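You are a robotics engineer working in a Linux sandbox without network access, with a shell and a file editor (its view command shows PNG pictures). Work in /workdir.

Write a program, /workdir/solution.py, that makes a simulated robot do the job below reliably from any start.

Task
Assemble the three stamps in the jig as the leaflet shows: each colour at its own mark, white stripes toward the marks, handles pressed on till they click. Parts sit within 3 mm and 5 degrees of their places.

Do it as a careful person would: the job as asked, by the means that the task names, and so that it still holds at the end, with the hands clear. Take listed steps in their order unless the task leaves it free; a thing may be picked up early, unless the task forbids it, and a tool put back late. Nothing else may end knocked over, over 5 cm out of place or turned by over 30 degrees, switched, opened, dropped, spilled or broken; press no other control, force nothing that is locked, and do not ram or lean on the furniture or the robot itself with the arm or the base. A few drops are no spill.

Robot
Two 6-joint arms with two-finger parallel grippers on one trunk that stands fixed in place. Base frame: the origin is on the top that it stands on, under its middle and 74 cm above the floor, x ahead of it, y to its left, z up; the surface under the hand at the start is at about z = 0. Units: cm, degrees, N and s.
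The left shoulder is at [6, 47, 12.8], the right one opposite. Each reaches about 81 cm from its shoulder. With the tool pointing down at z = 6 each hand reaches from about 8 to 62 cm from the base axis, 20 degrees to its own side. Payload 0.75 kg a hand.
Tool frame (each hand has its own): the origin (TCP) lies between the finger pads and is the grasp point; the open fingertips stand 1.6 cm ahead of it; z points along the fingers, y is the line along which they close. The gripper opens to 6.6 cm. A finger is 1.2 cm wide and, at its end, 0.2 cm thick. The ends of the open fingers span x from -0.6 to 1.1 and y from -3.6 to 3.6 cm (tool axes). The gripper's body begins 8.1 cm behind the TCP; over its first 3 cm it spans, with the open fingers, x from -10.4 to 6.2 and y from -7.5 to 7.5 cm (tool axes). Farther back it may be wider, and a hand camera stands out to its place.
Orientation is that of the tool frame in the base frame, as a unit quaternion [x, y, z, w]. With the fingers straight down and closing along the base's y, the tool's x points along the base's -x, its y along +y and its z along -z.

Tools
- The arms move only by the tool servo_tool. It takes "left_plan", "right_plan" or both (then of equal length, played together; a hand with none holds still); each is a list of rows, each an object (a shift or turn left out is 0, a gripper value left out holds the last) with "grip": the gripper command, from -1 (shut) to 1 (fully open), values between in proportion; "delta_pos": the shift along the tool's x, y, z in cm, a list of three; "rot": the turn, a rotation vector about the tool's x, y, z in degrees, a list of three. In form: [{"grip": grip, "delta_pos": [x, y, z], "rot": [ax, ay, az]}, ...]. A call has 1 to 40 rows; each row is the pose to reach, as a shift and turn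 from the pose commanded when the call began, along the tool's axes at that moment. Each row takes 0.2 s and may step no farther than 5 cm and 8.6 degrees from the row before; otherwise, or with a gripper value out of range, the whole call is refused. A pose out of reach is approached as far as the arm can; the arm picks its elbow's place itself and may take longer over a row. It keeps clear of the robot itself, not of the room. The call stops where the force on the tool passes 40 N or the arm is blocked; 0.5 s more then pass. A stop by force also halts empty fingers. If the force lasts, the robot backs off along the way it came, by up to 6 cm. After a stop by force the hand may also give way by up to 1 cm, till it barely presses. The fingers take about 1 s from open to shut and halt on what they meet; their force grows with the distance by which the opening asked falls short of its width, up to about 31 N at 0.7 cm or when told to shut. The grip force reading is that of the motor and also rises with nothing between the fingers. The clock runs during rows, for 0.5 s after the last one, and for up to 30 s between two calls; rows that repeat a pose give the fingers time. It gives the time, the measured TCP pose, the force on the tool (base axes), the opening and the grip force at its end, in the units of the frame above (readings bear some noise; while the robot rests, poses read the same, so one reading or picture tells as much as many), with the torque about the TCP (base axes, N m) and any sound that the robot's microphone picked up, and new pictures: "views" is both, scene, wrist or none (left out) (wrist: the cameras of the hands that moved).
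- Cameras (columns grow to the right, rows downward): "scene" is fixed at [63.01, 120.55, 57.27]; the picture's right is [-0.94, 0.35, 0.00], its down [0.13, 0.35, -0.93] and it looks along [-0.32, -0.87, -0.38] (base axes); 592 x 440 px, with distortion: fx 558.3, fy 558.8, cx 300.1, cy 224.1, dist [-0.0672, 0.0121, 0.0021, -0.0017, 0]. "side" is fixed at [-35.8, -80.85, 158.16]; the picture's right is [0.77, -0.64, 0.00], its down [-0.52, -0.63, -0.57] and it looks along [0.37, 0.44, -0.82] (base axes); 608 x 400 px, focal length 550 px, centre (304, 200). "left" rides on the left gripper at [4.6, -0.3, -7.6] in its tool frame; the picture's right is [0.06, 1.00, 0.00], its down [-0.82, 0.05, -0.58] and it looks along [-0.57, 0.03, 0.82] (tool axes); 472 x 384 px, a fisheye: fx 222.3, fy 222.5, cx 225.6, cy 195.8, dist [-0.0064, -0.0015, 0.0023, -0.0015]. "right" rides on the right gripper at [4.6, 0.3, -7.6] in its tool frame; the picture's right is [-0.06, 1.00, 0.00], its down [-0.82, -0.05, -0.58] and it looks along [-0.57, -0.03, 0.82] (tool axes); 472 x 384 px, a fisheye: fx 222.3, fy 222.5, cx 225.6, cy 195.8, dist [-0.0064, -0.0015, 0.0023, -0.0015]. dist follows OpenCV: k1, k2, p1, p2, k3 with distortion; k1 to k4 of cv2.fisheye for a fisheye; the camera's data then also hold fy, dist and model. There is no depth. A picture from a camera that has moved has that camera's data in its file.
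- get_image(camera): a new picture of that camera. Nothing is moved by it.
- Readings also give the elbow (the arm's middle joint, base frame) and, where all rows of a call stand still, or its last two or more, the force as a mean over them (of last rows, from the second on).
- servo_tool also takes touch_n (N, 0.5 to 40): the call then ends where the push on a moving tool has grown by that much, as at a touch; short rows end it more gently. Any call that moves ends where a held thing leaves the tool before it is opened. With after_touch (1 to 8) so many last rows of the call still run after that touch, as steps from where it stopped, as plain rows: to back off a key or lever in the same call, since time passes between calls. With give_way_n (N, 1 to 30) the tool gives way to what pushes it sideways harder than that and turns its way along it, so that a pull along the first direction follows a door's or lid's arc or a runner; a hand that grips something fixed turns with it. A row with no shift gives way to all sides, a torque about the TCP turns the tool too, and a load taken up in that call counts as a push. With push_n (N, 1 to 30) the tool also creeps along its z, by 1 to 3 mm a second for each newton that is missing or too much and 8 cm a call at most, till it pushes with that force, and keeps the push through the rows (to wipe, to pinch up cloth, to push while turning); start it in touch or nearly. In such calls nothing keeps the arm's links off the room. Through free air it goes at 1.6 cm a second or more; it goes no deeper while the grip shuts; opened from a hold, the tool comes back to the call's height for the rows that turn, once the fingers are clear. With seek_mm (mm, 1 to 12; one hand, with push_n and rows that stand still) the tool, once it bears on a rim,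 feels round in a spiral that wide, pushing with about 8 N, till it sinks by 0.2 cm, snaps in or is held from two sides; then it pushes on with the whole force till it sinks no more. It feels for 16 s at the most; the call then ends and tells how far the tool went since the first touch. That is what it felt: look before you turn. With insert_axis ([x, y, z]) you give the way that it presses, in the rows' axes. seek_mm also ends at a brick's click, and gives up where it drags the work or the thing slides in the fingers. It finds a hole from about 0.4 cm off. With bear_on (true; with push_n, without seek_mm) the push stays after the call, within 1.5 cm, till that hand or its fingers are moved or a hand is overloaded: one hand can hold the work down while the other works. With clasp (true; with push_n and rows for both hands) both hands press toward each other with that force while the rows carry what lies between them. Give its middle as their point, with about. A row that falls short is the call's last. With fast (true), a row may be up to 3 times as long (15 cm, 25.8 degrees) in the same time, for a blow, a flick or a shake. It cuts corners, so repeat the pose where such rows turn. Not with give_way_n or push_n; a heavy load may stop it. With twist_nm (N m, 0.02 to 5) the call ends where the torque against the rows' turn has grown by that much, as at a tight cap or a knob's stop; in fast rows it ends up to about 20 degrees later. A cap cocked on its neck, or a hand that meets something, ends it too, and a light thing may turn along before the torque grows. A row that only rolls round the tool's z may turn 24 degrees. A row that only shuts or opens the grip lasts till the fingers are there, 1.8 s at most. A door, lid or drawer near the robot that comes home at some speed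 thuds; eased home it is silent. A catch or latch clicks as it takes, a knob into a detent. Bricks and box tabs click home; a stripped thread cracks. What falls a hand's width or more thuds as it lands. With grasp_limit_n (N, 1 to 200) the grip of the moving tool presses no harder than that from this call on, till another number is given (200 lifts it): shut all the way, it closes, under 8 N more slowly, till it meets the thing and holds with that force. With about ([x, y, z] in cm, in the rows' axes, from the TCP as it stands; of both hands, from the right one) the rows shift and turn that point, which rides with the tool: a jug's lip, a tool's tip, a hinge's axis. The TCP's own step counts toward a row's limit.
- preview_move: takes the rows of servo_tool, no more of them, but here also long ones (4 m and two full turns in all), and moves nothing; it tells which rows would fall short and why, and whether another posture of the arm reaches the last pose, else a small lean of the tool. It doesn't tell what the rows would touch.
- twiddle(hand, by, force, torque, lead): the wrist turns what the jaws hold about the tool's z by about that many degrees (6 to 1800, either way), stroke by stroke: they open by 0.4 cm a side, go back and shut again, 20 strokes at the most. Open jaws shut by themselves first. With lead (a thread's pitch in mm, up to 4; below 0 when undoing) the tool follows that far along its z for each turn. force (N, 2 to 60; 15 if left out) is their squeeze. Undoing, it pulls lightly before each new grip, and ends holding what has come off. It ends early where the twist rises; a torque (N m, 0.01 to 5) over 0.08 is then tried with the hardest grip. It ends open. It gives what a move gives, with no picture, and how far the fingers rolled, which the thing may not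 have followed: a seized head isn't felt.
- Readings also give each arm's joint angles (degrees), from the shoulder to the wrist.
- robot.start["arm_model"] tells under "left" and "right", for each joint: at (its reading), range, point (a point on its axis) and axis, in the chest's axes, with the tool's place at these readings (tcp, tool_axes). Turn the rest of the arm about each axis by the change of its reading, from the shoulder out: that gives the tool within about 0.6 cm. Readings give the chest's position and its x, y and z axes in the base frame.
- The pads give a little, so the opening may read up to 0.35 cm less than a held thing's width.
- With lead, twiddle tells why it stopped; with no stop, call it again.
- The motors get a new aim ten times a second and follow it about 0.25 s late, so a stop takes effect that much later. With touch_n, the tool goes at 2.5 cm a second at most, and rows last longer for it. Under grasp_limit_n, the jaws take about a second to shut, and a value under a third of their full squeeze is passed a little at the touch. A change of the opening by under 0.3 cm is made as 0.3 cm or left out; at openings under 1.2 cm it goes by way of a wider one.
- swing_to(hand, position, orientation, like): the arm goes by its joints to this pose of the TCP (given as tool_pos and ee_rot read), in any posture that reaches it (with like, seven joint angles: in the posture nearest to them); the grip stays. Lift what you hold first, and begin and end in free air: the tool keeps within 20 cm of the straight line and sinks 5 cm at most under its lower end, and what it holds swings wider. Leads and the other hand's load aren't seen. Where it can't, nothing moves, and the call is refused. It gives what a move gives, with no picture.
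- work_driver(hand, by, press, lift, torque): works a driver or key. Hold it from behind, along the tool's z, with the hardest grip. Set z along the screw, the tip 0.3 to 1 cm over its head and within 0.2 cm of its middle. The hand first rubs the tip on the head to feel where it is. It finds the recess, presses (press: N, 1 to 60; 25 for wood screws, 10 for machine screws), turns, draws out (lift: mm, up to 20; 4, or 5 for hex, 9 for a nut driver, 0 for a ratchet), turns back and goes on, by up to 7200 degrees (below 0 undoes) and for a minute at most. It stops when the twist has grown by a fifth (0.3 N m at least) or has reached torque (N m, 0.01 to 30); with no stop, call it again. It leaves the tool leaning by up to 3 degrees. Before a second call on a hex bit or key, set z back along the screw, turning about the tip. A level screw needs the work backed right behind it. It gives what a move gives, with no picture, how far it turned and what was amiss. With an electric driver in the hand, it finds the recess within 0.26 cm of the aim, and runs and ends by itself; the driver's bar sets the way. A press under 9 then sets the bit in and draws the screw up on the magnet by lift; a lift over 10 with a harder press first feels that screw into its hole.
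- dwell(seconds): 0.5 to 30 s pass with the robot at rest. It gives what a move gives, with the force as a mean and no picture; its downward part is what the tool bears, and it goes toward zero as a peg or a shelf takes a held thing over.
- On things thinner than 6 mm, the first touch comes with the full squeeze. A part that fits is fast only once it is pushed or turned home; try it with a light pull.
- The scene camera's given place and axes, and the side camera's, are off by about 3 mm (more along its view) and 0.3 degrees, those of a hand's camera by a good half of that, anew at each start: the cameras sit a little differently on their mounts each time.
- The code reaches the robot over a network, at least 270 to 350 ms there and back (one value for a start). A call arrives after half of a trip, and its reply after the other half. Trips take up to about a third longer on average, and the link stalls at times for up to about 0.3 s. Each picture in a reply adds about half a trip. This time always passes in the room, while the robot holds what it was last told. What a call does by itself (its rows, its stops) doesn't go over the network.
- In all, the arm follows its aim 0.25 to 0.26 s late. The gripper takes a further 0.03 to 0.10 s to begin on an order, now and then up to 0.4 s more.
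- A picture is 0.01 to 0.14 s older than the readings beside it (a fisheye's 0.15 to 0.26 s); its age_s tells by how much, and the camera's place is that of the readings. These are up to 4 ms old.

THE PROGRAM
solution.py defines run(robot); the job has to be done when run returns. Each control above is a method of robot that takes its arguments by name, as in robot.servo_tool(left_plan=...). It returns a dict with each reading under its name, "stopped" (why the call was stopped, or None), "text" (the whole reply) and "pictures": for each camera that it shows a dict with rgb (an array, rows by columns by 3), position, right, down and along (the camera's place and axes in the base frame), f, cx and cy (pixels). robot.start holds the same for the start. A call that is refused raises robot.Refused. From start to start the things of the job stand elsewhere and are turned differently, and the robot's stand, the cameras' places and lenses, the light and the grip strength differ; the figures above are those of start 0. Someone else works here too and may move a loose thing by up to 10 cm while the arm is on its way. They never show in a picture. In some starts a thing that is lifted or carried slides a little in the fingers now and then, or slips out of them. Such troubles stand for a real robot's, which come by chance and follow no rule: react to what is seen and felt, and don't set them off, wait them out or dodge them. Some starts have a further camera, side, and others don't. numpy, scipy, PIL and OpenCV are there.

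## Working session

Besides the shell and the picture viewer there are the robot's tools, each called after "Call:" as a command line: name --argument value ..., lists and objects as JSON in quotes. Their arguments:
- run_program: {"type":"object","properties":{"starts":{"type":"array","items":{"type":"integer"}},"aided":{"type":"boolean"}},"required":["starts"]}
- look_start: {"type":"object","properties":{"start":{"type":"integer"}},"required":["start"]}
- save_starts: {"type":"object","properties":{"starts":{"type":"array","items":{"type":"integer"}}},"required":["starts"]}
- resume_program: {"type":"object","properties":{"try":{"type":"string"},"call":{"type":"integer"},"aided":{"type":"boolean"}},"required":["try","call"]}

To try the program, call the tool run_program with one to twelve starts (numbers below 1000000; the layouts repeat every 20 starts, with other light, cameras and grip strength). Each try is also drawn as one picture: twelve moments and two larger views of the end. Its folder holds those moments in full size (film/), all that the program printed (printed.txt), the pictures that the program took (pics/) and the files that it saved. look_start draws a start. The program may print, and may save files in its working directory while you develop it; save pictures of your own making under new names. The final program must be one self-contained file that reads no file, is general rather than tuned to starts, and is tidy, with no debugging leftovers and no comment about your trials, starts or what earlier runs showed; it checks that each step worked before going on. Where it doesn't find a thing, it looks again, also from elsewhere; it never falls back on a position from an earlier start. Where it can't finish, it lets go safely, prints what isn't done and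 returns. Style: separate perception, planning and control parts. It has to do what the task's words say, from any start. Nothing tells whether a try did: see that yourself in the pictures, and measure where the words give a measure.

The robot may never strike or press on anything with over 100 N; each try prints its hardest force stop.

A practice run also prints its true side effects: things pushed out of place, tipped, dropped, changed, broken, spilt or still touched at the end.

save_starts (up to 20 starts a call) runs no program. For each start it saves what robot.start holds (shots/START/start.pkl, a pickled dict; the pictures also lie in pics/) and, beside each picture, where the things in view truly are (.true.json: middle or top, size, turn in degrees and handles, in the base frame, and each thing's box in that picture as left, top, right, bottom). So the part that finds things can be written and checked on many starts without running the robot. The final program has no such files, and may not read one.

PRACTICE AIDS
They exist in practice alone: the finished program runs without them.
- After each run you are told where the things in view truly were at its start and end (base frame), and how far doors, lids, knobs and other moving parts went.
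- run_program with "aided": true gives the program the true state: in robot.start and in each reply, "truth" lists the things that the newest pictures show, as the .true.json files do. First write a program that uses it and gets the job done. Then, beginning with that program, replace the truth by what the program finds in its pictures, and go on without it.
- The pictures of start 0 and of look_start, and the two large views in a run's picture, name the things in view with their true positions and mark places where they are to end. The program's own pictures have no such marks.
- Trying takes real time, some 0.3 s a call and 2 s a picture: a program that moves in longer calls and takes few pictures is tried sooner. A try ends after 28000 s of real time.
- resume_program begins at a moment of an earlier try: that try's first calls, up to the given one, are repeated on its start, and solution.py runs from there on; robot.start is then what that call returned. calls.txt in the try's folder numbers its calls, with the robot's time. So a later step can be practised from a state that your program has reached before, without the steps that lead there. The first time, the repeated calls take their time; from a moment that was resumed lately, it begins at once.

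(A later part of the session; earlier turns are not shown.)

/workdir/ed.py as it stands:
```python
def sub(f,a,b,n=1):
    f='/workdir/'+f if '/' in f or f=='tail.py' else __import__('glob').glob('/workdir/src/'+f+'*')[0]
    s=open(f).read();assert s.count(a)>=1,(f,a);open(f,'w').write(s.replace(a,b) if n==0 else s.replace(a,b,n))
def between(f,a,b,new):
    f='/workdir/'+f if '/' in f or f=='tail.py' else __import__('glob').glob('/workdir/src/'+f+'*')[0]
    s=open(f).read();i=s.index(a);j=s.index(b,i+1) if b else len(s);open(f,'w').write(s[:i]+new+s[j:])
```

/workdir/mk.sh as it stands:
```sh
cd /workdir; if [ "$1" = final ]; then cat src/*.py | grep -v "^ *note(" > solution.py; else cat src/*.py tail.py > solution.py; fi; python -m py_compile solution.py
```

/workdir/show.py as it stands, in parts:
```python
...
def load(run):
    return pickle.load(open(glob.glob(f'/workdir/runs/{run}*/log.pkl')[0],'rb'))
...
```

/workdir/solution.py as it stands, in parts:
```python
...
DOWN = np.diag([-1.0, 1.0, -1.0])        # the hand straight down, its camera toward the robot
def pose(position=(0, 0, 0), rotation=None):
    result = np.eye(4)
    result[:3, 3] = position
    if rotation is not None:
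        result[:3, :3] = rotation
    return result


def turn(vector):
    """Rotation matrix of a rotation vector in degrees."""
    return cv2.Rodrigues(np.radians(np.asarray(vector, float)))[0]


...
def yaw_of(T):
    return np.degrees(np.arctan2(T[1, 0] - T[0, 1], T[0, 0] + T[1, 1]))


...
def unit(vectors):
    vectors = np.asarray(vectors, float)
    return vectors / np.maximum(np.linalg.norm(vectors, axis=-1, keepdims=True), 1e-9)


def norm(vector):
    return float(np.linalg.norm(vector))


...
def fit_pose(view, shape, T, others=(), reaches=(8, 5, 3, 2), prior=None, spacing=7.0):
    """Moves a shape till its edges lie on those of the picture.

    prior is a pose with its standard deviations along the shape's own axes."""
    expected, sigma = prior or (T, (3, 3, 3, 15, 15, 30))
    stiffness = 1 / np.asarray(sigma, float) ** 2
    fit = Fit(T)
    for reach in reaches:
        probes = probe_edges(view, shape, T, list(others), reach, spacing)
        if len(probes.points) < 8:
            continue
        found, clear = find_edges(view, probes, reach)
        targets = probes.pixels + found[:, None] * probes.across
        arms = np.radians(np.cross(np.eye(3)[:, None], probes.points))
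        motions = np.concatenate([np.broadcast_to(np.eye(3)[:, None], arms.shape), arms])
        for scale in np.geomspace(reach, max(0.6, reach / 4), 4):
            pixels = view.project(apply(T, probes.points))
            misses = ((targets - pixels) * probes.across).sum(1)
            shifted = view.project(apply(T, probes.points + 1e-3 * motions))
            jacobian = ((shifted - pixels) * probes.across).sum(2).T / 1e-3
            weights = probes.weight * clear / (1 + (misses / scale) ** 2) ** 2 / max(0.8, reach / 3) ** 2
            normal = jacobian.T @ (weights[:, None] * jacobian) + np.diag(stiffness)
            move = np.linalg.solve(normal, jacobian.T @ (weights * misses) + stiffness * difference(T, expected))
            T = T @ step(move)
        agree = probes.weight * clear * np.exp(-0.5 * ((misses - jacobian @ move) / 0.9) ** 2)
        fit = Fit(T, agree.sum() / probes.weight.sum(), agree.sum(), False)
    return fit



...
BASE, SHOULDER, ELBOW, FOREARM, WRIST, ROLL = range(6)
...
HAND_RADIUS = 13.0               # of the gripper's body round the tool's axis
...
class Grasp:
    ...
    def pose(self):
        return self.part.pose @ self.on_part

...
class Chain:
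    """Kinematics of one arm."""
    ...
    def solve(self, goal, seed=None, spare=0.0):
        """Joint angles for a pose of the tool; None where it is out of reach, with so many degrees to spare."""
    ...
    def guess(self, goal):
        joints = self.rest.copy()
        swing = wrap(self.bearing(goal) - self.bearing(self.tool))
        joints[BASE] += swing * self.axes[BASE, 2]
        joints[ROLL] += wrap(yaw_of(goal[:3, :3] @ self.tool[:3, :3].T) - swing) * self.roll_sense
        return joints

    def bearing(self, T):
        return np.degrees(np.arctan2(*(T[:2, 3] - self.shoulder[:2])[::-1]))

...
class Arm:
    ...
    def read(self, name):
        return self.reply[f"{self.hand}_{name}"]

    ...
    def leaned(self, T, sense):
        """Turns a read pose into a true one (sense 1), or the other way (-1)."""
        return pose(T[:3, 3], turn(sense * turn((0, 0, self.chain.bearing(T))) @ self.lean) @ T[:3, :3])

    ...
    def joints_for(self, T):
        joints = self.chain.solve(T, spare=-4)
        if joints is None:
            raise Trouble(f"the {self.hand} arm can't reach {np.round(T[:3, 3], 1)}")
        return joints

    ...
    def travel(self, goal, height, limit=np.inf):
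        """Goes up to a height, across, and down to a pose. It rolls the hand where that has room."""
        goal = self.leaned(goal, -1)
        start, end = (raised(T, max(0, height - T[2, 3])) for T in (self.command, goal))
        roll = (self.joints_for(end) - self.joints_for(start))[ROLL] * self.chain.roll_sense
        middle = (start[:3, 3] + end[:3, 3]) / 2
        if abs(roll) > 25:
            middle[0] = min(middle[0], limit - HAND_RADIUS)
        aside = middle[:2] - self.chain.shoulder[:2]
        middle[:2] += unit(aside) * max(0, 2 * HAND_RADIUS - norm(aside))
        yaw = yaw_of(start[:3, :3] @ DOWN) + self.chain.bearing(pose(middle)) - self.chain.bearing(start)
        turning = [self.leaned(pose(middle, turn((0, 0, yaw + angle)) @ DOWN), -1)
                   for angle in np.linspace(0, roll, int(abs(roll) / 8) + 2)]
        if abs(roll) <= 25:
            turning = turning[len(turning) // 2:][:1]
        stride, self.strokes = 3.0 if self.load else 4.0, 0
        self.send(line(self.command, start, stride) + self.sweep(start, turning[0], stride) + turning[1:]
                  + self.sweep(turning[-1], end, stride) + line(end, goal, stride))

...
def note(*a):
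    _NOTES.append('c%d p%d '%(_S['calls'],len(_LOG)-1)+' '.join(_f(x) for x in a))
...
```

```bash
cd /workdir; sed -n 1,290p src/g*.py
```

```text
# ------------------------------------------------------------------- the job


@dataclass
class Hold:
    """A part in the fingers."""
    arm: Arm
    part: Part
    in_hand: np.ndarray      # its pose in the tool's frame
    origin: np.ndarray       # the pose from which it was taken

    @property
    def pose(self):
        return self.arm.pose @ self.in_hand

    def tool_for(self, place):
        return place @ inverse(self.in_hand)


class Job:
    """Builds the three stamps layer by layer, and checks each step."""

    ROUNDS = 16              # of taking a part, for each layer
    PRESSES = 4              # on each handle

    def __init__(self, robot):
        self.robot = robot
        self.arms = [Arm(robot, "left"), Arm(robot, "right")]
        self.working = self.arms[0]
        self.hold = None
        self.jig = None                  # as the working hand saw it last
        self.loose = []                  # the parts that lie about
        self.stacks = [[], [], []]       # the parts in each pocket, with their poses in the jig's frame
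        self.clicked = set()             # the pockets whose handles are pressed home
        self.jig_in_doubt = False
        self.pocket_in_doubt = None
        self.astray = None               # a part that got away, with the pose that it had last
        self.failed_grasps = []
        self.searches = {}               # for each kind of part, the lookouts that are left to try

    # -- what is known

    def built(self):
        return [Part(part.kind, part.colour, self.jig.pose @ part.pose) for stack in self.stacks for part in stack]

    def things(self):
        return [self.jig, *self.built(), *self.loose]

    def seat(self, kind, slot):
        """Where a part is to rest, in the jig's frame: on the middle of the part that guides it."""
        if kind is COVER:
            return flat(POCKET_X, (slot - 1) * PITCH, kind.seat)
        guide = self.stacks[slot][0 if kind is DIE else 1].pose
        return flat(*guide[:2, 3], kind.seat, yaw_of(guide))

    def suits(self, part, slot):
        return not part.kind.striped or part.colour == self.jig.colours[slot]

    def candidates(self, kind, slot):
        return [part for part in self.loose if part.kind is kind and self.suits(part, slot)]

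    # -- getting about

    def safe_height(self, arm):
        """A height of the TCP at which the fingers and their load pass over everything."""
        tallest = max([5.0] + [part.pose[2, 3] + part.kind.top for stack in self.stacks for part in stack])
        return tallest + 2.2 + FINGERTIPS + (1.5 if arm.load else 0)

    def go(self, arm, goal):
        for other in self.arms:
            if other is not arm:
                self.park(other)
        self.working = arm
        arm.travel(goal, self.safe_height(arm), self.jig.pose[0, 3] + ROOM_BEHIND_JIG if self.jig else np.inf)

    def park(self, arm):
        if not arm.parked:
            self.working = arm
            arm.travel(arm.home, self.safe_height(arm), arm.home[0, 3] + 2 * HAND_RADIUS)
            self.swing_home(arm)

    def swing_home(self, arm):
        self.working = arm
        arm.swing_to(arm.home, arm.joints_for(arm.home))
        arm.parked = True

    def arm_for(self, slot):
        seat = self.jig.pose @ self.seat(COVER, slot)
        return min(self.arms, key=lambda arm: (not serves(arm, self.arms, seat), arm is not self.working))

    def over_pocket(self, slot, height):
        """The pose from which the camera looks straight into a pocket, past the fingers and their load."""
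        return self.jig.pose @ pose((POCKET_X + 3, (slot - 1) * PITCH, height), DOWN)

    # -- looking

    def locate_jig(self, arm):
        """Finds the jig from high up, and learns from it how the hand leans."""
        places = [(35, 4), (35, -3), (27, 4), (43, 10), (35, 16), (20, 4), (27, 18)]
        if self.jig:
            places.insert(0, (self.jig.pose[0, 3] + 1, max(self.jig.pose[1, 3] * arm.side, 0)))
        for x, y in places:
            self.go(arm, pose((x, y * arm.side, 17), DOWN))
            arm.look()
            if not arm.load:
                arm.calibrate()
            view = arm.view()
            jig = find_jig(view)
            if jig:
                self.jig, self.jig_in_doubt = Jig(jig.colours, arm.level_by(view, jig.pose)), False
                return
        raise Trouble(f"the {arm.hand} hand does not find the jig")

    def see_jig(self, arm, view, others=()):
        """Finds the jig's exact pose in a close view."""
        fit = fit_jig(view, self.jig, sum(self.stacks, []), others)
        if fit.support < 0.55:
            self.jig_in_doubt = True
            raise Trouble("the jig does not show where it was")
        self.jig.pose = arm.level_by(view, fit.pose)

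    def scan(self, view):
        """Renews what is known of the loose parts under the camera; returns those that it sees."""
        found = [part for part in find_parts(view, [self.jig, *self.built()])
                 if part.support > 0.45 and not covers(self.jig, part.middle)]
        for part in found:
            part.support *= np.interp(view.slant(part.middle), (25, 45), (1, 0.6))
        kept = []
        for old in self.loose:
            rivals = [part for part in found if norm(part.middle[:2] - old.middle[:2]) < 3]
            plain = (view.slant(old.middle) < 25 and view.shows(apply(old.pose, ring(6, 8, 1))).all()
                     and not covers(self.jig, old.middle))
            if rivals and not plain and old.support > rivals[0].support + 0.05:
                found.remove(rivals[0])
                kept.append(old)
            elif not rivals and not plain:
                kept.append(old)
        self.loose = kept + found
        return found

    def scan_jig(self, arm, view, wanted):
        """Looks for a part of the wanted sort on the jig; returns it in a list if it lies loose there."""
        self.see_jig(arm, view)
        part = find_on_jig(view, wanted.kind, wanted.colour, self.jig, self.built())
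        note("on jig", part and (part.name, (inverse(self.jig.pose) @ part.pose)[:3, 3], tilt_of(part.pose), part.support))
        if part is None:
            return []
        for slot, stack in enumerate(self.stacks):
            if len(stack) == LAYERS.index(part.kind) and self.suits(part, slot):
                miss = difference(self.jig.pose @ self.seat(part.kind, slot), part.pose)
                if norm(miss[:3]) < 0.5 and (abs(miss[5]) < 20 or not part.kind.striped):
                    if self.accept(view, Part(part.kind, part.colour, part.pose), slot):
                        return []
        self.loose = [old for old in self.loose if norm(old.middle - part.middle) > 2.5] + [part]
        return [part]

    def look_down_on(self, place, height):
        """Brings the nearer hand over a place, or as near as it gets; returns the arm and its view."""
        arm = min(self.arms, key=lambda arm: norm(place - arm.chain.shoulder[:2]) - 8 * (arm is self.working))
        away = place - arm.chain.shoulder[:2]
        place = arm.chain.shoulder[:2] + unit(away) * np.clip(norm(away), 18, LONGEST_REACH - 2)
        self.go(arm, pose((min(place[0], self.jig.pose[0, 3] + ROOM_BEHIND_JIG - 7), place[1], height), DOWN))
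        return arm, arm.look()

    def lookouts(self, shifts):
        """Arms and poses from which they see the two sides of the jig, for each of some shifts away from it."""
        for shift, arm, x in itertools.product(shifts, self.arms, (49, 38, 27, 16)):
            place = pose((x - min(abs(shift), 8), self.jig.pose[1, 3] + arm.side * (30 + shift), 21), DOWN)
            if 10 < arm.chain.radius(place) < LONGEST_REACH - 4:
                yield arm, place

    def look_from(self, arm, place):
        self.go(arm, place)
        self.scan(arm.look())

    def survey(self):
        for arm, place in self.lookouts([0]):
            self.look_from(arm, place)

    def search(self, kind, slots):
        """Looks about till it knows a part of some kind that can be taken; returns its pocket and grasp."""
        lookouts = self.searches.setdefault(kind, self.lookouts([-5, -18, 10, -28, 0, -12, 18]))
        while (choice := self.choose(kind, slots)) is None:
            lookout = next(lookouts, None)
            if lookout is None:
                raise Trouble(f"no {kind.name} was found within reach")
            self.look_from(*lookout)
        return choice

    def search_round(self, part):
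        """Looks for a part that got away, round the place where it was last."""
        def count():
            return sum(other.kind is part.kind and other.colour == part.colour for other in self.loose + self.built())

        known = count()
        for shift in ((0, 0), (-9, 0), (0, 10), (0, -10), (9, 0)):
            place = part.middle[:2] + shift
            arm, view = self.look_down_on(place, 17)
            self.scan(view)
            if count() <= known and clearance([(*place, 0)], [self.jig]) < 6:
                self.scan_jig(arm, view, part)
            if count() > known:
                return

    def see_load(self, view):
        """Finds how the held part sits in the fingers now; whether it shows there."""
        hold = self.hold
        hold.part.pose = view.tool @ hold.in_hand
        track_held(view, hold.part, [self.jig, *self.built()])
        note("held", difference(pose(rotation=DOWN), inverse(view.tool) @ hold.part.pose), hold.part.support)
        if hold.part.support > 0.27:
            hold.in_hand = inverse(view.tool) @ hold.part.pose
        return hold.part.support > 0.27

    def see_jig_and_load(self):
        view = self.hold.arm.look()
        self.hold.part.pose = self.hold.pose
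        self.see_jig(self.hold.arm, view, [self.hold.part])
        if not self.see_load(view):
            raise Trouble(f"the {self.hold.part.name} does not sit in the fingers as it should")
        return view

    # -- taking a part

    def grasps(self, part, slot):
        seat = self.jig.pose @ self.seat(part.kind, slot)
        return plan_grasps(part, seat, self.arms, self.jig, self.things(), self.failed_grasps)

    def choose(self, kind, slots):
        """The pocket and the grasp to do next: a part that lies on the jig, else the easiest."""
        options = [(grasp.cost + 6 * max(0, 0.65 - part.support) - 20 * covers(self.jig, part.middle), slot, grasp)
                   for slot in slots for part in self.candidates(kind, slot)
                   for grasp in itertools.islice(self.grasps(part, slot), 1)]
        return min(options, key=lambda option: option[0])[1:] if options else None

    def inspect(self, grasp, slot):
        """Looks at a part from close by, and returns the grasp that suits it as it lies now."""
        for _ in range(3):
            arm, old = grasp.arm, grasp.part
            self.go(arm, grasp.lookout)
            view = arm.look()
            self.loose.remove(old)
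            seen = self.scan_jig(arm, view, old) if covers(self.jig, old.middle) else self.scan(view)
            seen = [part for part in seen if part in self.candidates(old.kind, slot)]
            if not seen:
                self.astray = old
                raise Trouble(f"the {old.name} is not where it was")
            part = min(seen, key=lambda part: norm(part.middle - old.middle))
            options = list(itertools.islice(self.grasps(part, slot), 30))
            if not options:
                raise Trouble(f"the {part.name} is out of reach")
            here = [option for option in options if option.arm is arm and abs(difference(view.tool, option.lookout)[5]) < 25]
            options.sort(key=lambda option: option.cost - (option in here))
            grasp = next(filter(self.clear_of_foot, options), options[0])
            if grasp in here and view.slant(part.middle) < 25:
                break
        return grasp

    def clear_of_foot(self, grasp):
        arm = grasp.arm
        if arm.chain.radius(grasp.pose) > 2 * HAND_RADIUS + 2:
            return True
        if abs(arm.read("finger_gap") - grasp.gap) > 0.3:
            arm.set_gap(grasp.gap)
        nearer = pose((*0.35 * unit(arm.chain.shoulder[:2] - grasp.pose[:2, 3]), 0))
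        return arm.may_pass([grasp.lookout, nearer @ grasp.approach, nearer @ grasp.pose])

    def pick(self, grasp):
        """Takes a part, steering by the camera."""
        arm, part = grasp.arm, grasp.part
        others = [thing for thing in self.things()
                  if thing is not part and norm(thing.pose[:2, 3] - part.pose[:2, 3]) < 9]
        arm.set_gap(grasp.gap)
        self.failed_grasps.append((arm, grasp.pose))
        hover = part.kind.height - part.kind.tips + 0.8
        for back in (grasp.APPROACH, hover, hover, hover):
            part.pose = levelled(part)
            arm.settle(grasp.pose @ pose((0, 0, -back)), 0.12, 1 if back > hover else 2)
            track(arm.look(), part, others)
            if part.support < 0.35:
                self.loose.remove(part)
                self.astray = part
                raise Trouble(f"the {part.name} is no longer under the hand")
            part.pose = levelled(part)
            miss = difference(arm.pose, grasp.pose)
            if back == hover and abs(miss[0]) < 0.25 and abs(miss[1]) < 0.18 and abs(miss[5]) < 2.5:
                break
        else:
```

```bash
cd /workdir; sed -n 290,550p src/g*.py
```

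```text
        else:
            raise Trouble(f"the hand does not come to rest over the {part.name}")
        arm.shift(grasp.pose[:3, 2] * miss[2], 0.6)
        note("at grasp", difference(arm.pose, grasp.pose), part.support)
        if difference(arm.pose, grasp.pose)[2] > 0.45:
            raise Trouble(f"the fingers met something beside the {part.name}")
        in_hand = inverse(grasp.on_part)
        in_hand[[0, 2], 3] = (inverse(arm.pose) @ part.pose)[[0, 2], 3]
        self.loose.remove(part)
        self.hold = Hold(arm, part, in_hand, part.pose)
        arm.grip(grasp.width)
        arm.shift(-3 * grasp.pose[:3, 2])
        self.failed_grasps.pop()

    # -- putting it down

    def stopover(self):
        hold = self.hold
        place = plan_stopover(hold.arm, self.arms, hold.part.kind, hold.in_hand, self.things())
        return hold.origin if place is None else raised(place, self.jig.pose[2, 3])

    def put_aside(self):
        """Sets the held part down where either hand can take it well, or else back where it was."""
        hold, arm = self.hold, self.hold.arm
        for _ in range(2):
            place, before = self.stopover(), hold.in_hand
            self.go(arm, hold.tool_for(raised(place, 4)))
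            seen = self.see_load(arm.look())
            if norm(difference(before, hold.in_hand)[3:]) < 5:
                break
        if seen:
            arm.settle(hold.tool_for(raised(place, 1.5)), 0.3, 2)
            arm.touch_down(0.8, 2.8)
        else:
            self.astray = hold.part
            arm.touch_down(1.0, 5.3)
        note("set down", hold.pose[:3, 3], arm.read("ft_force"))
        hold.part.pose = hold.pose
        if self.astray is not hold.part:
            self.loose.append(hold.part)
        self.let_go(arm)

    def let_go(self, arm):
        self.hold = None
        arm.set_gap(min(OPENING, arm.read("finger_gap") + 1.6))
        arm.shift((0, 0, 4.5), 1.2)

    def insert(self, slot):
        """Brings the held part to its seat."""
        hold, arm, kind = self.hold, self.hold.arm, self.hold.part.kind
        if hold.in_hand[0, 0] > 0:
            hold.in_hand = hold.in_hand @ flat(0, 0, 0, 180)
        self.pocket_in_doubt = slot
        arm.sounds.clear()
        for bias in (0, 0, -0.07, 0.07, 0):
            self.go(arm, self.over_pocket(slot, self.safe_height(arm)))
            if not refit_stack(self.see_jig_and_load(), self.jig, self.stacks[slot], [hold.part]):
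                raise Trouble(f"the {self.stacks[slot][-1].name} does not show in its pocket")
            entry = self.seat(kind, slot) @ flat(bias, 0, kind.entry - kind.seat)
            arm.stroke(hold.tool_for(self.jig.pose @ raised(entry, 1.5)))
            self.see_jig_and_load()
            self.line_up(entry)
            if self.enter(slot):
                self.pocket_in_doubt = None
                return
            arm.shift((0, 0, 3), 1.0)
        raise Trouble(f"the {hold.part.name} does not go in")

    def line_up(self, entry):
        """Brings the held part to rest just over its entry."""
        def misfit():
            x, y, z, roll, pitch, yaw = difference(self.jig.pose @ entry, self.hold.pose)
            note("  misfit", [x, y, z, roll, pitch, yaw])
            return max(abs(x) + 0.05 * abs(yaw), abs(y) + 0.03 * abs(yaw), 0.03 * np.hypot(roll, pitch))

        for count, tolerance in enumerate(np.linspace(0.045, 0.09, 12)):
            self.hold.arm.stroke(self.hold.tool_for(self.jig.pose @ raised(entry, 0.5)))
            if misfit() < tolerance or count % 4 == 3:
                self.see_jig_and_load()
                if misfit() < tolerance + 0.015:
                    return

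    def enter(self, slot):
        """Lowers the lined-up part; whether it went down to its seat."""
        arm, kind = self.hold.arm, self.hold.part.kind

        def miss():
            return difference(self.jig.pose @ self.seat(kind, slot), self.hold.pose)

        depth = kind.entry - kind.seat
        arm.shift((0, 0, depth - 0.75 - miss()[2]), 0.2)
        self.see_jig_and_load()
        note("sunk", miss()[2] - depth, miss(), arm.read("ft_force"))
        if miss()[2] > depth + 0.6:
            raise Trouble(f"something is in the way of the {self.hold.part.name}")
        if miss()[2] > depth - 0.15 or norm(miss()[:2]) > 0.25:
            return False
        arm.shift((0, 0, -max(0, miss()[2]) - 0.15), 0.3)
        self.see_jig_and_load()
        note("in", miss(), arm.read("ft_force"))
        return miss()[2] < max(0.25, depth - 0.6) and norm(miss()[:2]) < 0.25 and norm(miss()[3:5]) < 5

    def accept(self, view, part, slot):
        """Counts a part as built in if the view shows it seated in a pocket; whether it does."""
        seat = self.seat(part.kind, slot)
        part.pose = self.jig.pose @ seat
        miss = offset_from_seat(view, part, [self.jig, *self.built()])
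        if miss is not None:
            self.stacks[slot].append(Part(part.kind, part.colour, seat @ flat(*miss[:2], 0, miss[5])))
        return miss is not None

    def check_top(self, arm, slot):
        """Makes sure that the uppermost part in a pocket is seated."""
        top = self.stacks[slot][-1]
        self.pocket_in_doubt = slot
        arm.travel(self.over_pocket(slot, top.kind.seat + top.kind.top + 5.5), 0)
        view = arm.look()
        self.see_jig(arm, view)
        self.pocket_in_doubt = None
        if not self.accept(view, self.stacks[slot].pop(), slot):
            self.astray = top
            raise Trouble(f"the {top.name} is not seated")

    def press(self, slot, along):
        """Presses a handle with the shut fingers till it clicks."""
        top = self.stacks[slot][-1].pose @ pose((0, along, HANDLE.height))
        arm = self.arm_for(slot)
        self.pocket_in_doubt = slot
        self.go(arm, self.over_pocket(slot, top[2, 3] + 5.5))
        self.see_jig(arm, arm.look())
        arm.set_gap(0.0)
        arm.settle(self.jig.pose @ top @ pose((FINGER_X, 0, FINGERTIPS + 0.8), DOWN), 0.15)
        arm.sounds.clear()
        try:
            arm.touch_down(0.6, 1.8)
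            for _ in range(16):
                if arm.heard_click() or arm.read("ft_force")[2] > 35:
                    break
                arm.bear_down(5)
            note("press", _, arm.pose[:3, 3], arm.read("ft_force"), arm.sounds)
            if arm.heard_click() and arm.read("ft_force")[2] < 30:
                arm.bear_down(5)
        finally:
            if arm.heard_click():
                self.clicked.add(slot)
        arm.shift((0, 0, 5))
        arm.set_gap(OPENING)
        if slot not in self.clicked:
            raise Trouble(f"the {self.stacks[slot][-1].name} does not click")
        self.pocket_in_doubt = None

    # -- the order of the work

    def add_part(self, kind, slots):
        """Brings one part into the jig, or to a place from where it can go there."""
        slot, grasp = self.search(kind, slots)
        grasp = self.inspect(grasp, slot)
        arm, part = grasp.arm, grasp.part
        note("take", part.name, slot, arm.hand, grasp.quarter, grasp.direct, grasp.cost, "o/p/s", grasp.offset, grasp.pitch, grasp.slack, part.pose[:3, 3], tilt_of(part.pose))
        self.pick(grasp)
        if not grasp.direct:
            self.put_aside()
            return
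        self.insert(slot)
        self.stacks[slot].append(Part(kind, part.colour, self.seat(kind, slot)))
        self.let_go(arm)
        if kind is HANDLE and arm.heard_click():
            self.clicked.add(slot)
        else:
            self.check_top(arm, slot)

    def recover(self):
        """Gets the hand clear and empty after a trouble, and looks at all that is in doubt."""
        arm = self.working
        if not arm.load and arm.read("finger_gap") > 1:
            arm.set_gap(min(OPENING, arm.read("finger_gap") + 1.6))
        with contextlib.suppress(Trouble):
            arm.shift((0, 0, max(0, self.safe_height(arm) - arm.command[2, 3])))
        arm.regain_command()
        if self.hold and not arm.load:
            self.hold.part.pose = self.hold.pose
            self.astray, self.hold = self.hold.part, None
        if self.jig_in_doubt:
            self.locate_jig(arm)
        if self.hold:
            self.put_aside()
        arm.set_gap(OPENING)
        if self.astray:
            self.search_round(self.astray)
            self.astray = None
        slot, self.pocket_in_doubt = self.pocket_in_doubt, None
        if slot is None or slot in self.clicked or any(covers(self.jig, part.middle) for part in self.loose):
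            return
        if self.stacks[slot]:
            arm = self.arm_for(slot)
            self.go(arm, self.over_pocket(slot, self.safe_height(arm) + 2))
            self.check_top(arm, slot)

    def attempt(self, action, *arguments):
        """Does a step; whether it went well. After a trouble it gets ready for the next try."""
        for count in range(5):
            try:
                action(*arguments)
                return count == 0
            except (Trouble, self.robot.Refused) as trouble:
                note("TROUBLE", trouble, self.working.reading[:3, 3])
                print(f"Trouble: {trouble}.")
                action, arguments = self.recover, ()
        return False

    def insist(self, action, *arguments):
        return self.attempt(action, *arguments) or self.attempt(action, *arguments)

    def assemble(self):
        rounds, presses = [0] * len(LAYERS), [0] * len(self.stacks)
        while True:
            layers = [len(stack) for stack in self.stacks]
            unpressed = [slot for slot, layer in enumerate(layers)
                         if layer == len(LAYERS) and slot not in self.clicked and presses[slot] < self.PRESSES]
            layer = min((layer for layer in layers if layer < len(LAYERS) and rounds[layer] < self.ROUNDS), default=None)
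            if self.hold and not self.attempt(self.recover):
                return
            if unpressed:
                self.attempt(self.press, unpressed[0], (0, POST_Y, -POST_Y, 0)[presses[unpressed[0]]])
                presses[unpressed[0]] += 1
            elif layer is not None:
                self.attempt(self.add_part, LAYERS[layer], [slot for slot in range(3) if layers[slot] == layer])
                rounds[layer] += 1
            else:
                return

    def report(self):
        if self.jig is None:
            print("Not done: the jig was not found, so no stamp is assembled.")
            return
        for slot, stack in enumerate(self.stacks):
            lacking = ", ".join(kind.name for kind in LAYERS[len(stack):])
            state = f"not done, it lacks: {lacking}" if lacking else "not done, its handle has not clicked"
            print(f"The {COLOURS[self.jig.colours[slot]]} stamp is {'done' if slot in self.clicked else state}.")

    def work(self):
        for step_for in (self.swing_home, self.locate_jig):
            for arm in self.arms:
                self.insist(step_for, arm)
        if self.jig:
            self.attempt(self.survey)
            note("loose", [(p.name, p.middle, p.support) for p in self.loose], len(self.loose))
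            self.assemble()
        for arm in self.arms:
            self.insist(self.park, arm)
        self.report()


def run(robot):
    Job(robot).work()
```

```bash
cd /workdir; ls runs | tail -30; for d in runs/024*217*; do echo $d; ls $d; grep -n -B8 -A14 TROUBLE $d/notes.txt | cut -c1-260; done
```

```text
021_start150
021_start151
021_start152
021_start153
021_start159
022_start162
022_start163
022_start175
022_start176
022_start178
023_start200
023_start201
023_start202
023_start203
023_start204
023_start205
023_start206
023_start207
023_start208
023_start209
024_start210
024_start211
024_start212
024_start213
024_start214
024_start215
024_start216
024_start217
024_start218
024_start219
runs/024_start217
calls.txt
film
film.png
log.pkl
notes.txt
pics
printed.txt
solution.py
328-c538 p138 press 6 [34.83 4.82 8.66] [2.70 -4.20 20.80] [snap]
329-c545 p139       TRUTH [[blue stam [20.30 -47.20 1.40] -7.00 13]]
330-c547 p139 TEXT every row is in reach
331-c547 p139 take blue handle 1 right 3 False 3.74 o/p/s 0 0 1.50 [20.27 -47.08 0.23] 13.10
332-c550 p140       TRUTH [[blue stam [20.30 -47.20 1.40] -7.00 13]]
333-c552 p141       TRUTH [[blue stam [20.30 -47.20 1.40] -7.00 13]]
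334-c553 p141 at grasp [-0.03 -0.05 0.01 -1.18 -0.03 -0.40] 0.92
335-c557 p141 TEXT right hand out of reach, approached as far as the arm can: row 19 (row 19: joint 6 at its end (1 is at the shoulder); short by 0.1 cm and 8.0 degrees)
336:c557 p141 TROUBLE the arm fell short [20.59 -24.55 11.86]
337-c561 p142       TRUTH [[blue stam [20.70 0.00 5.20] -91.00 2]]
338-c561 p142 held [-0.28 -0.02 -2.42 0.05 -0.15 90.10] 0.92
339-c568 p142 set down [20.87 -0.07 -0.26] [1.50 4.30 13.60]
340-c573 p143       TRUTH [[blue stam [20.60 0.20 1.10] -91.00 0]]
341-c573 p143 take blue handle 1 right 0 True 0.49 o/p/s 0 0 1.50 [20.76 -0.10 -0.25] 1.31
342-c576 p144       TRUTH [[blue stam [20.60 0.20 1.10] -91.00 0]]
343-c579 p145       TRUTH [[blue stam [20.60 0.20 1.10] -91.00 0]]
344-c580 p145 at grasp [-0.04 0.04 0.08 0.15 -0.13 0.24] 0.84
345-c584 p146       TRUTH [[blue stam [36.80 -3.40 10.40] -92.00 2]]
346-c584 p146 held [-0.32 -0.01 -2.47 -0.12 0.39 0.12] 0.76
347-c584 p146 stack housing [-0.03 0.01 -0.00 -0.00 -0.00 -0.31] 0.86 1.00
348-c584 p146 stack blue die holder [0.01 0.07 0.00 -0.01 0.00 0.22] 0.88 0.00
349-c586 p147       TRUTH [[blue die  [34.70 -2.90 3.80] -90.00 0] [stamp hou [34.70 -2.90 3.80] 91.00 0] [dust cove [34.80 -3.00 2.20] -90.00 0] [blue stam [34.60 -3.00 7.60] -90.00 1]]
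350-c586 p147 held [-0.32 -0.01 -2.47 -0.12 0.40 0.15] 0.78
```

```bash
cd /workdir; sed -n 553,560p runs/024_start217/calls.txt | cut -c1-700; python - <<'E'
import pickle,numpy as np
exec(open('solution.py').read().split('# ---- development only')[0]+'\ndef note(*a):pass')
L=pickle.load(open('runs/024_start217/log.pkl','rb'))
s=pickle.load(open('shots/0/start.pkl','rb'))
chest=pose(s["chest position"], np.transpose(s["chest axes"]))
ch=Chain(s['arm_model']['right'],chest)
print(ch.limits)
for i in (140,141,142):
    T=L[i]['reading'];print(T[:3,3],yaw_of(T[:3,:3]@DOWN),ch.bearing(T),ch.solve(T,spare=-30))
E
```

```text
553 1343.4 s servo_tool
554 1346.2 s servo_tool
555 1347.6 s servo_tool
556 1352.6 s servo_tool
557 1357.3 s servo_tool
558 1358.4 s servo_tool
559 1359.7 s swing_to
560 1363.8 s servo_tool
[[-175. -104.    2. -175. -105. -175.]
 [ 175.   70.  178.  175.  126.  175.]]
[ 20.56 -48.57   6.58] -5.874295116548244 -6.150213971999277 [-20.66558049 -31.04451946 151.91571804  11.8826844   63.1154161
 -20.59744611]
[ 20.42 -48.11   4.72] -5.414280566119044 -4.3987053549955295 [-19.7165304  -28.67694902 154.78884767  13.05749653  57.7998829
 -21.70767337]
[20.97 -0.48  6.17] -90.08109804663465 72.1508165298468 [ 72.95899918  31.2068559   76.74431355  -2.058177    72.94336289
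 163.61408725]
```

```bash
cd /workdir; cp -r src src_v3_pre; python - <<'E'
from ed import *
sub('f','''    def bearing(self, T):
''','''    def upright(self, position, roll):
        """The pose of the hand straight down at a place, for an angle of its last joint."""
        yaw = (roll - self.guess(pose(position, DOWN))[ROLL]) * self.roll_sense
        return pose(position, turn((0, 0, yaw)) @ DOWN)

    def bearing(self, T):
''')
sub('f','''        roll = (self.joints_for(end) - self.joints_for(start))[ROLL] * self.chain.roll_sense
        middle = (start[:3, 3] + end[:3, 3]) / 2
        if abs(roll) > 25:
            middle[0] = min(middle[0], limit - HAND_RADIUS)
        aside = middle[:2] - self.chain.shoulder[:2]
        middle[:2] += unit(aside) * max(0, 2 * HAND_RADIUS - norm(aside))
        yaw = yaw_of(start[:3, :3] @ DOWN) + self.chain.bearing(pose(middle)) - self.chain.bearing(start)
        turning = [self.leaned(pose(middle, turn((0, 0, yaw + angle)) @ DOWN), -1)
                   for angle in np.linspace(0, roll, int(abs(roll) / 8) + 2)]
        if abs(roll) <= 25:
            turning = turning[len(turning) // 2:][:1]
''','''        first, last = (self.joints_for(T)[ROLL] for T in (start, end))
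        middle, rolls = (start[:3, 3] + end[:3, 3]) / 2, [(first + last) / 2]
        if abs(last - first) > 25:
            middle[0] = min(middle[0], limit - HAND_RADIUS)
            rolls = np.linspace(first, last, int(abs(last - first) / 8) + 2)
        aside = middle[:2] - self.chain.shoulder[:2]
        middle[:2] += unit(aside) * max(0, 2 * HAND_RADIUS - norm(aside))
        turning = [self.leaned(self.chain.upright(middle, roll), -1) for roll in rolls]
''')
E
grep -n "blind" src/*.py; sh mk.sh; python - <<'E'
import pickle,numpy as np,glob
exec(open('solution.py').read().split('# ---- development only')[0]+'\ndef note(*a):pass')
rng=np.random.default_rng(0)
worst=0
for f in sorted(glob.glob('shots/*/start.pkl')):
    s=pickle.load(open(f,'rb'))
    chest=pose(s["chest position"], np.transpose(s["chest axes"]))
    for h in ('left','right'):
        ch=Chain(s['arm_model'][h],chest)
        for _ in range(10):
            p=np.r_[rng.uniform(25,45),np.sign(ch.shoulder[1])*rng.uniform(10,55),12];r=rng.uniform(-170,170)
            j=ch.solve(ch.upright(p,r),spare=-4)
            worst=max(worst,abs(j[ROLL]-r))
print(worst, len(glob.glob('shots/*/start.pkl')))
E
```

```text
src/c_fit.py:187:    blind: bool = True       # whether too few of the edges can show to tell anything
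0.08776863564958148 20
```

```bash
cd /workdir; python - <<'E'
from ed import *
sub('c','''    blind: bool = True       # whether too few of the edges can show to tell anything
''','')
sub('c','agree.sum() / probes.weight.sum(), agree.sum(), False)','agree.sum() / probes.weight.sum(), agree.sum())')
E
sh mk.sh final; awk 'length>120{print FILENAME": "FNR": "length}' solution.py; grep -n "note" solution.py; python -m pyflakes solution.py 2>/dev/null | head; sh mk.sh; grep -n "^_DROP" tail.py
```

```text
solution.py: 648: 121
solution.py: 830: 121
solution.py: 865: 121
solution.py: 879: 122
solution.py: 907: 124
solution.py: 958: 129
solution.py: 1093: 121
solution.py: 1452: 125
solution.py: 1699: 121
52:_DROP=0.0
```

Call:
run_program --starts '[230,231,232,233,234,235,236,237,238,239,253,254]'

```text
start 230: the program ran to its end; ended at 1522 s after 639 calls; force stops 0; side effects: none; picture: runs/025_start230/film.png
truly, at the start (base frame, cm): dust cover middle [17.2, 28.2, 1.1], turned 138.0 degrees; red die holder middle [39.5, 27.0, 2.7], turned -120.0 degrees; stamp housing middle [25.3, -25.7, 1.5], turned -68.0 degrees; dust cover middle [30.2, 14.7, 1.3], turned 77.0 degrees; blue die holder middle [51.2, 33.4, 2.5], turned 119.0 degrees; stamp housing middle [35.2, -27.2, 1.5], turned 85.0 degrees; dust cover middle [38.3, 19.4, 1.4], turned -87.0 degrees; green die holder middle [26.7, 27.7, 2.7], turned -105.0 degrees; stamp housing middle [48.4, -33.0, 1.5], turned -149.0 degrees; red stamp handle middle [37.3, -41.0, 1.7], turned 39.0 degrees; blue stamp handle middle [20.4, -36.2, 1.7], turned 164.0 degrees; green stamp handle middle [35.0, -34.4, 1.7], turned -11.0 degrees; stamp jig middle [34.0, -3.0, 1.0], turned -90.0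 degrees; cover board middle [35.0, 27.5, 0.3], turned -90.0 degrees; stamp leaflet middle [61.7, -2.2, 13.3], turned -89.0 degrees; handle board middle [33.3, -33.7, 0.3], turned -87.0 degrees
truly, at the end (base frame, cm): dust cover middle [34.7, 5.3, 2.2], turned 90.0 degrees; red die holder middle [34.7, 5.3, 3.7], turned -90.0 degrees; stamp housing middle [34.6, -11.3, 3.8], turned 90.0 degrees; dust cover middle [34.7, -11.3, 2.2], turned 90.0 degrees; blue die holder middle [34.7, -3.1, 3.7], turned -90.0 degrees; stamp housing middle [34.7, -3.1, 3.8], turned -90.0 degrees; dust cover middle [34.7, -3.1, 2.2], turned -90.0 degrees; green die holder middle [34.7, -11.3, 3.7], turned -90.0 degrees; stamp housing middle [34.7, 5.3, 3.8], turned 90.0 degrees; red stamp handle middle [34.7, 5.3, 5.8], turned -90.0 degrees; blue stamp handle middle [34.7, -3.1, 5.8], turned -90.0 degrees; green stamp handle middle [34.7, -11.3, 5.8], turned -90.0 degrees; cover board middle [35.0, 27.5, 0.3], turned -90.0 degrees; handle board middle [33.3, -33.7, 0.3], turned -87.0 degrees; printed yellow t-shirt middle [32.1, 51.3, 3.2], its own corners (two of the hem, then the upper outer ends) [[32.5, 43.4, 0.1], [31.7, 50.6, 0.1], [41.9, 56.2, 0.1], [24.4, 45.8, 0.1]], the middle of its top edge [34.3, 59.7, 0.5], 20% lying open; stamp jig middle [34.0, -3.0, 1.0], turned -90.0 degrees
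The green stamp is done. The blue stamp is done. The red stamp is done. 1 troubles
calls 639 pics 162 cpu 159

start 231: the program ran to its end; ended at 1601 s after 656 calls; force stops 0; side effects: none; picture: runs/025_start231/film.png
truly, at the start (base frame, cm): dust cover middle [13.8, 17.3, 0.8], turned -112.0 degrees; red die holder middle [48.0, 24.1, 2.7], turned -69.0 degrees; stamp housing middle [23.3, -32.8, 1.5], turned -95.0 degrees; dust cover middle [34.1, 16.7, 1.4], turned -81.0 degrees; blue die holder middle [42.2, 38.1, 2.7], turned 162.0 degrees; stamp housing middle [34.4, -20.4, 1.4], turned 7.0 degrees; dust cover middle [40.4, 24.3, 1.4], turned -32.0 degrees; green die holder middle [17.5, 25.6, 2.4], turned 31.0 degrees; stamp housing middle [43.1, -45.8, 1.5], turned 3.0 degrees; red stamp handle middle [49.3, -36.3, 1.7], turned -1.0 degrees; blue stamp handle middle [21.0, -45.9, 1.7], turned 36.0 degrees; green stamp handle middle [32.2, -27.9, 1.7], turned 121.0 degrees; stamp jig middle [34.0, -3.0, 1.0], turned -90.0 degrees; cover board middle [35.0, 27.5, 0.3], turned -90.0 degrees; handle board middle [35.0, -33.5, 0.3], turned -90.0 degrees; stamp leaflet middle [61.4, -3.6, 13.3], turned -91.0 degrees
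truly, at the end (base frame, cm): dust cover middle [34.7, 5.3, 2.2], turned 90.0 degrees; red die holder middle [34.7, 5.3, 3.7], turned -90.0 degrees; stamp housing middle [34.7, -11.3, 3.8], turned 90.0 degrees; dust cover middle [34.7, -3.1, 2.2], turned 90.0 degrees; blue die holder middle [34.7, -3.1, 3.7], turned -90.0 degrees; stamp housing middle [34.6, 5.3, 3.8], turned 90.0 degrees; dust cover middle [34.7, -11.3, 2.2], turned 90.0 degrees; green die holder middle [34.7, -11.3, 3.7], turned -90.0 degrees; stamp housing middle [34.7, -3.2, 3.8], turned 90.0 degrees; red stamp handle middle [34.7, 5.3, 5.8], turned -89.0 degrees; blue stamp handle middle [34.7, -3.1, 5.8], turned -90.0 degrees; green stamp handle middle [34.7, -11.3, 5.8], turned -90.0 degrees; cover board middle [35.0, 27.5, 0.3], turned -90.0 degrees; handle board middle [35.0, -33.5, 0.3], turned -90.0 degrees; printed yellow t-shirt middle [32.1, 51.3, 3.2], its own corners (two of the hem, then the upper outer ends) [[32.5, 43.4, 0.1], [31.7, 50.6, 0.1], [41.9, 56.2, 0.1], [24.4, 45.8, 0.1]], the middle of its top edge [34.3, 59.7, 0.5], 20% lying open; stamp jig middle [34.0, -3.0, 1.0], turned -90.0 degrees
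The green stamp is done. The blue stamp is done. The red stamp is done. 0 troubles
calls 656 pics 165 cpu 161

start 232: the program ran to its end; ended at 1492 s after 633 calls; force stops 0; side effects: none; picture: runs/025_start232/film.png
truly, at the start (base frame, cm): dust cover middle [11.0, 28.7, 0.8], turned -84.0 degrees; red die holder middle [36.0, 21.8, 2.7], turned 177.0 degrees; stamp housing middle [15.8, -22.7, 0.9], turned 110.0 degrees; dust cover middle [48.5, 24.2, 1.4], turned 48.0 degrees; blue die holder middle [30.8, 36.1, 2.7], turned 166.0 degrees; stamp housing middle [47.9, -41.4, 1.5], turned -2.0 degrees; dust cover middle [27.3, 14.0, 1.1], turned 176.0 degrees; green die holder middle [12.4, 18.9, 2.1], turned -170.0 degrees; stamp housing middle [44.2, -20.6, 1.5], turned 89.0 degrees; red stamp handle middle [40.8, -45.8, 1.7], turned 105.0 degrees; blue stamp handle middle [18.6, -37.5, 1.5], turned -164.0 degrees; green stamp handle middle [33.2, -43.3, 1.7], turned -46.0 degrees; stamp jig middle [34.0, -3.0, 1.0], turned -90.0 degrees; cover board middle [35.0, 27.5, 0.3], turned -90.0 degrees; handle board middle [35.0, -33.5, 0.3], turned -90.0 degrees; stamp leaflet middle [61.8, -4.6, 13.3], turned -92.0 degrees
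truly, at the end (base frame, cm): dust cover middle [34.7, -3.1, 2.2], turned 90.0 degrees; red die holder middle [34.8, 5.3, 3.7], turned -90.0 degrees; stamp housing middle [34.7, -11.3, 3.8], turned -90.0 degrees; dust cover middle [34.7, -11.3, 2.2], turned 90.0 degrees; blue die holder middle [34.7, -3.1, 3.7], turned -90.0 degrees; stamp housing middle [34.7, -3.1, 3.8], turned 90.0 degrees; dust cover middle [34.7, 5.3, 2.2], turned 90.0 degrees; green die holder middle [34.7, -11.3, 3.7], turned -90.0 degrees; stamp housing middle [34.7, 5.3, 3.8], turned -90.0 degrees; red stamp handle middle [34.8, 5.3, 5.8], turned -90.0 degrees; blue stamp handle middle [34.7, -3.1, 5.8], turned -90.0 degrees; green stamp handle middle [34.7, -11.3, 5.8], turned -91.0 degrees; cover board middle [35.0, 27.5, 0.3], turned -90.0 degrees; handle board middle [35.0, -33.5, 0.3], turned -90.0 degrees; printed yellow t-shirt middle [32.1, 51.3, 3.2], its own corners (two of the hem, then the upper outer ends) [[32.5, 43.4, 0.1], [31.7, 50.6, 0.1], [41.9, 56.2, 0.1], [24.4, 45.8, 0.1]], the middle of its top edge [34.3, 59.7, 0.5], 20% lying open; stamp jig middle [34.0, -3.0, 1.0], turned -90.0 degrees
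The green stamp is done. The blue stamp is done. The red stamp is done. 0 troubles
calls 633 pics 156 cpu 159

start 233: the simulator could not run this start; take another

start 234: the simulator could not run this start; take another

start 235: the simulator could not run this start; take another

start 236: the program ran to its end; ended at 1346 s after 589 calls; force stops 0; side effects: none; picture: runs/025_start236/film.png
truly, at the start (base frame, cm): dust cover middle [24.0, 20.8, 1.4], turned 178.0 degrees; red die holder middle [43.5, 15.1, 2.7], turned -71.0 degrees; stamp housing middle [13.9, -25.9, 0.9], turned 67.0 degrees; dust cover middle [49.4, 33.7, 1.4], turned 122.0 degrees; blue die holder middle [41.3, 35.0, 2.7], turned -123.0 degrees; stamp housing middle [34.2, -33.0, 1.5], turned -3.0 degrees; dust cover middle [42.2, 26.0, 1.4], turned -173.0 degrees; green die holder middle [15.0, 22.0, 2.1], turned 95.0 degrees; stamp housing middle [47.6, -38.4, 1.5], turned 39.0 degrees; red stamp handle middle [36.2, -21.7, 1.7], turned -129.0 degrees; blue stamp handle middle [26.2, -34.4, 1.7], turned 90.0 degrees; green stamp handle middle [32.7, -41.7, 1.7], turned 148.0 degrees; stamp jig middle [34.0, -3.0, 1.0], turned -90.0 degrees; cover board middle [35.0, 27.5, 0.3], turned -90.0 degrees; printed yellow t-shirt middle [32.1, 51.3, 3.2], its own corners (two of the hem, then the upper outer ends) [[32.5, 43.4, 0.1], [31.7, 50.6, 0.1], [41.9, 56.2, 0.1], [24.4, 45.8, 0.1]], the middle of its top edge [34.3, 59.7, 0.5], 20% lying open; stamp leaflet middle [61.7, -2.6, 13.3], turned -91.0 degrees
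truly, at the end (base frame, cm): dust cover middle [34.7, 5.3, 2.2], turned 90.0 degrees; red die holder middle [34.7, 5.3, 3.7], turned -90.0 degrees; stamp housing middle [34.7, 5.3, 3.8], turned 90.0 degrees; dust cover middle [34.7, -3.1, 2.2], turned -90.0 degrees; blue die holder middle [34.8, -3.1, 3.7], turned -90.0 degrees; stamp housing middle [34.8, -11.3, 3.8], turned 89.0 degrees; dust cover middle [34.7, -11.3, 2.2], turned -90.0 degrees; green die holder middle [34.8, -11.3, 3.7], turned -90.0 degrees; stamp housing middle [34.8, -3.1, 3.8], turned -90.0 degrees; red stamp handle middle [34.7, 5.3, 5.8], turned -90.0 degrees; blue stamp handle middle [34.8, -3.1, 5.8], turned -91.0 degrees; green stamp handle middle [34.8, -11.3, 5.8], turned -90.0 degrees; cover board middle [35.0, 27.5, 0.3], turned -90.0 degrees; handle board middle [35.0, -33.5, 0.3], turned -90.0 degrees; printed yellow t-shirt middle [32.1, 51.3, 3.2], its own corners (two of the hem, then the upper outer ends) [[32.5, 43.4, 0.1], [31.7, 50.6, 0.1], [41.9, 56.2, 0.1], [24.4, 45.8, 0.1]], the middle of its top edge [34.3, 59.7, 0.5], 20% lying open; stamp jig middle [34.0, -3.0, 1.0], turned -90.0 degrees
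The green stamp is done. The blue stamp is done. The red stamp is done. 0 troubles
calls 589 pics 150 cpu 154

start 237: the simulator could not run this start; take another

start 238: the program ran to its end; ended at 1431 s after 611 calls; force stops 0; side effects: none; picture: runs/025_start238/film.png
truly, at the start (base frame, cm): dust cover middle [20.6, 25.2, 1.4], turned -142.0 degrees; red die holder middle [29.0, 22.4, 2.7], turned -73.0 degrees; stamp housing middle [26.0, -23.4, 1.5], turned 26.0 degrees; dust cover middle [31.0, 31.5, 1.4], turned 110.0 degrees; blue die holder middle [24.0, 14.3, 2.5], turned -132.0 degrees; stamp housing middle [39.5, -21.7, 1.5], turned 151.0 degrees; dust cover middle [39.8, 21.6, 1.4], turned -90.0 degrees; green die holder middle [21.5, 37.2, 2.7], turned 84.0 degrees; stamp housing middle [37.7, -31.6, 1.5], turned 75.0 degrees; red stamp handle middle [44.3, -32.7, 1.7], turned 101.0 degrees; blue stamp handle middle [23.6, -42.8, 1.7], turned 103.0 degrees; green stamp handle middle [33.6, -42.4, 1.7], turned -45.0 degrees; stamp jig middle [34.0, -3.0, 1.0], turned -90.0 degrees; cover board middle [35.0, 27.5, 0.3], turned -90.0 degrees; stamp leaflet middle [61.7, -5.8, 13.3], turned -92.0 degrees; printed yellow t-shirt middle [32.1, 51.3, 3.2], its own corners (two of the hem, then the upper outer ends) [[32.5, 43.4, 0.1], [31.7, 50.6, 0.1], [41.9, 56.2, 0.1], [24.4, 45.8, 0.1]], the middle of its top edge [34.3, 59.7, 0.5], 20% lying open
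truly, at the end (base frame, cm): dust cover middle [34.7, 5.3, 2.2], turned -90.0 degrees; red die holder middle [34.7, 5.3, 3.7], turned -90.0 degrees; stamp housing middle [34.8, -11.3, 3.8], turned 90.0 degrees; dust cover middle [34.7, -11.3, 2.2], turned -90.0 degrees; blue die holder middle [34.7, -3.1, 3.7], turned -90.0 degrees; stamp housing middle [34.7, 5.3, 3.8], turned -90.0 degrees; dust cover middle [34.7, -3.1, 2.2], turned 90.0 degrees; green die holder middle [34.8, -11.3, 3.7], turned -90.0 degrees; stamp housing middle [34.7, -3.1, 3.8], turned -90.0 degrees; red stamp handle middle [34.7, 5.3, 5.8], turned -90.0 degrees; blue stamp handle middle [34.7, -3.1, 5.8], turned -91.0 degrees; green stamp handle middle [34.8, -11.3, 5.8], turned -90.0 degrees; cover board middle [35.0, 27.5, 0.3], turned -90.0 degrees; handle board middle [35.0, -34.4, 0.3], turned -90.0 degrees; printed yellow t-shirt middle [32.1, 51.3, 3.2], its own corners (two of the hem, then the upper outer ends) [[32.5, 43.4, 0.1], [31.7, 50.6, 0.1], [41.9, 56.2, 0.1], [24.4, 45.8, 0.1]], the middle of its top edge [34.3, 59.7, 0.5], 20% lying open; stamp jig middle [34.0, -3.0, 1.0], turned -90.0 degrees
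The green stamp is done. The blue stamp is done. The red stamp is done. 0 troubles
calls 611 pics 155 cpu 152

start 239: the simulator could not run this start; take another

start 253: the program ran to its end; ended at 1566 s after 645 calls; force stops 0; side effects: none; picture: runs/025_start253/film.png
truly, at the start (base frame, cm): dust cover middle [6.6, 20.4, 0.8], turned 163.0 degrees; red die holder middle [34.4, 34.4, 2.7], turned -76.0 degrees; stamp housing middle [27.2, -28.6, 1.5], turned -131.0 degrees; dust cover middle [50.4, 37.2, 1.3], turned 127.0 degrees; blue die holder middle [34.8, 18.1, 2.7], turned 112.0 degrees; stamp housing middle [31.6, -20.7, 1.5], turned 114.0 degrees; dust cover middle [41.5, 22.8, 1.4], turned -112.0 degrees; green die holder middle [22.0, 19.8, 2.7], turned 144.0 degrees; stamp housing middle [48.3, -40.7, 1.5], turned 10.0 degrees; red stamp handle middle [50.8, -47.0, 1.5], turned 173.0 degrees; blue stamp handle middle [18.9, -41.3, 1.5], turned 154.0 degrees; green stamp handle middle [35.2, -42.4, 1.7], turned 134.0 degrees; stamp jig middle [34.0, -3.0, 1.0], turned -90.0 degrees; cover board middle [35.0, 27.5, 0.3], turned -90.0 degrees; handle board middle [35.0, -33.5, 0.3], turned -90.0 degrees; stamp leaflet middle [62.2, -4.1, 13.3], turned -90.0 degrees
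truly, at the end (base frame, cm): dust cover middle [34.7, 5.3, 2.2], turned 90.0 degrees; red die holder middle [34.7, 5.3, 3.7], turned -90.0 degrees; stamp housing middle [34.7, -11.3, 3.8], turned 89.0 degrees; dust cover middle [34.7, -3.0, 2.2], turned -90.0 degrees; blue die holder middle [34.8, -3.1, 3.7], turned -90.0 degrees; stamp housing middle [34.6, 5.3, 3.8], turned -90.0 degrees; dust cover middle [34.7, -11.3, 2.2], turned -90.0 degrees; green die holder middle [34.7, -11.3, 3.7], turned -90.0 degrees; stamp housing middle [34.7, -3.1, 3.8], turned -90.0 degrees; red stamp handle middle [34.7, 5.3, 5.8], turned -89.0 degrees; blue stamp handle middle [34.8, -3.1, 5.8], turned -90.0 degrees; green stamp handle middle [34.7, -11.3, 5.8], turned -91.0 degrees; handle board middle [35.0, -33.5, 0.3], turned -90.0 degrees; cover board middle [35.0, 27.5, 0.3], turned -90.0 degrees; printed yellow t-shirt middle [32.1, 51.3, 3.2], its own corners (two of the hem, then the upper outer ends) [[32.5, 43.4, 0.1], [31.7, 50.6, 0.1], [41.9, 56.2, 0.1], [24.4, 45.8, 0.1]], the middle of its top edge [34.3, 59.7, 0.5], 20% lying open; stamp jig middle [34.0, -3.0, 1.0], turned -90.0 degrees
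The green stamp is done. The blue stamp is done. The red stamp is done. 0 troubles
calls 645 pics 166 cpu 160

start 254: the simulator could not run this start; take another
```

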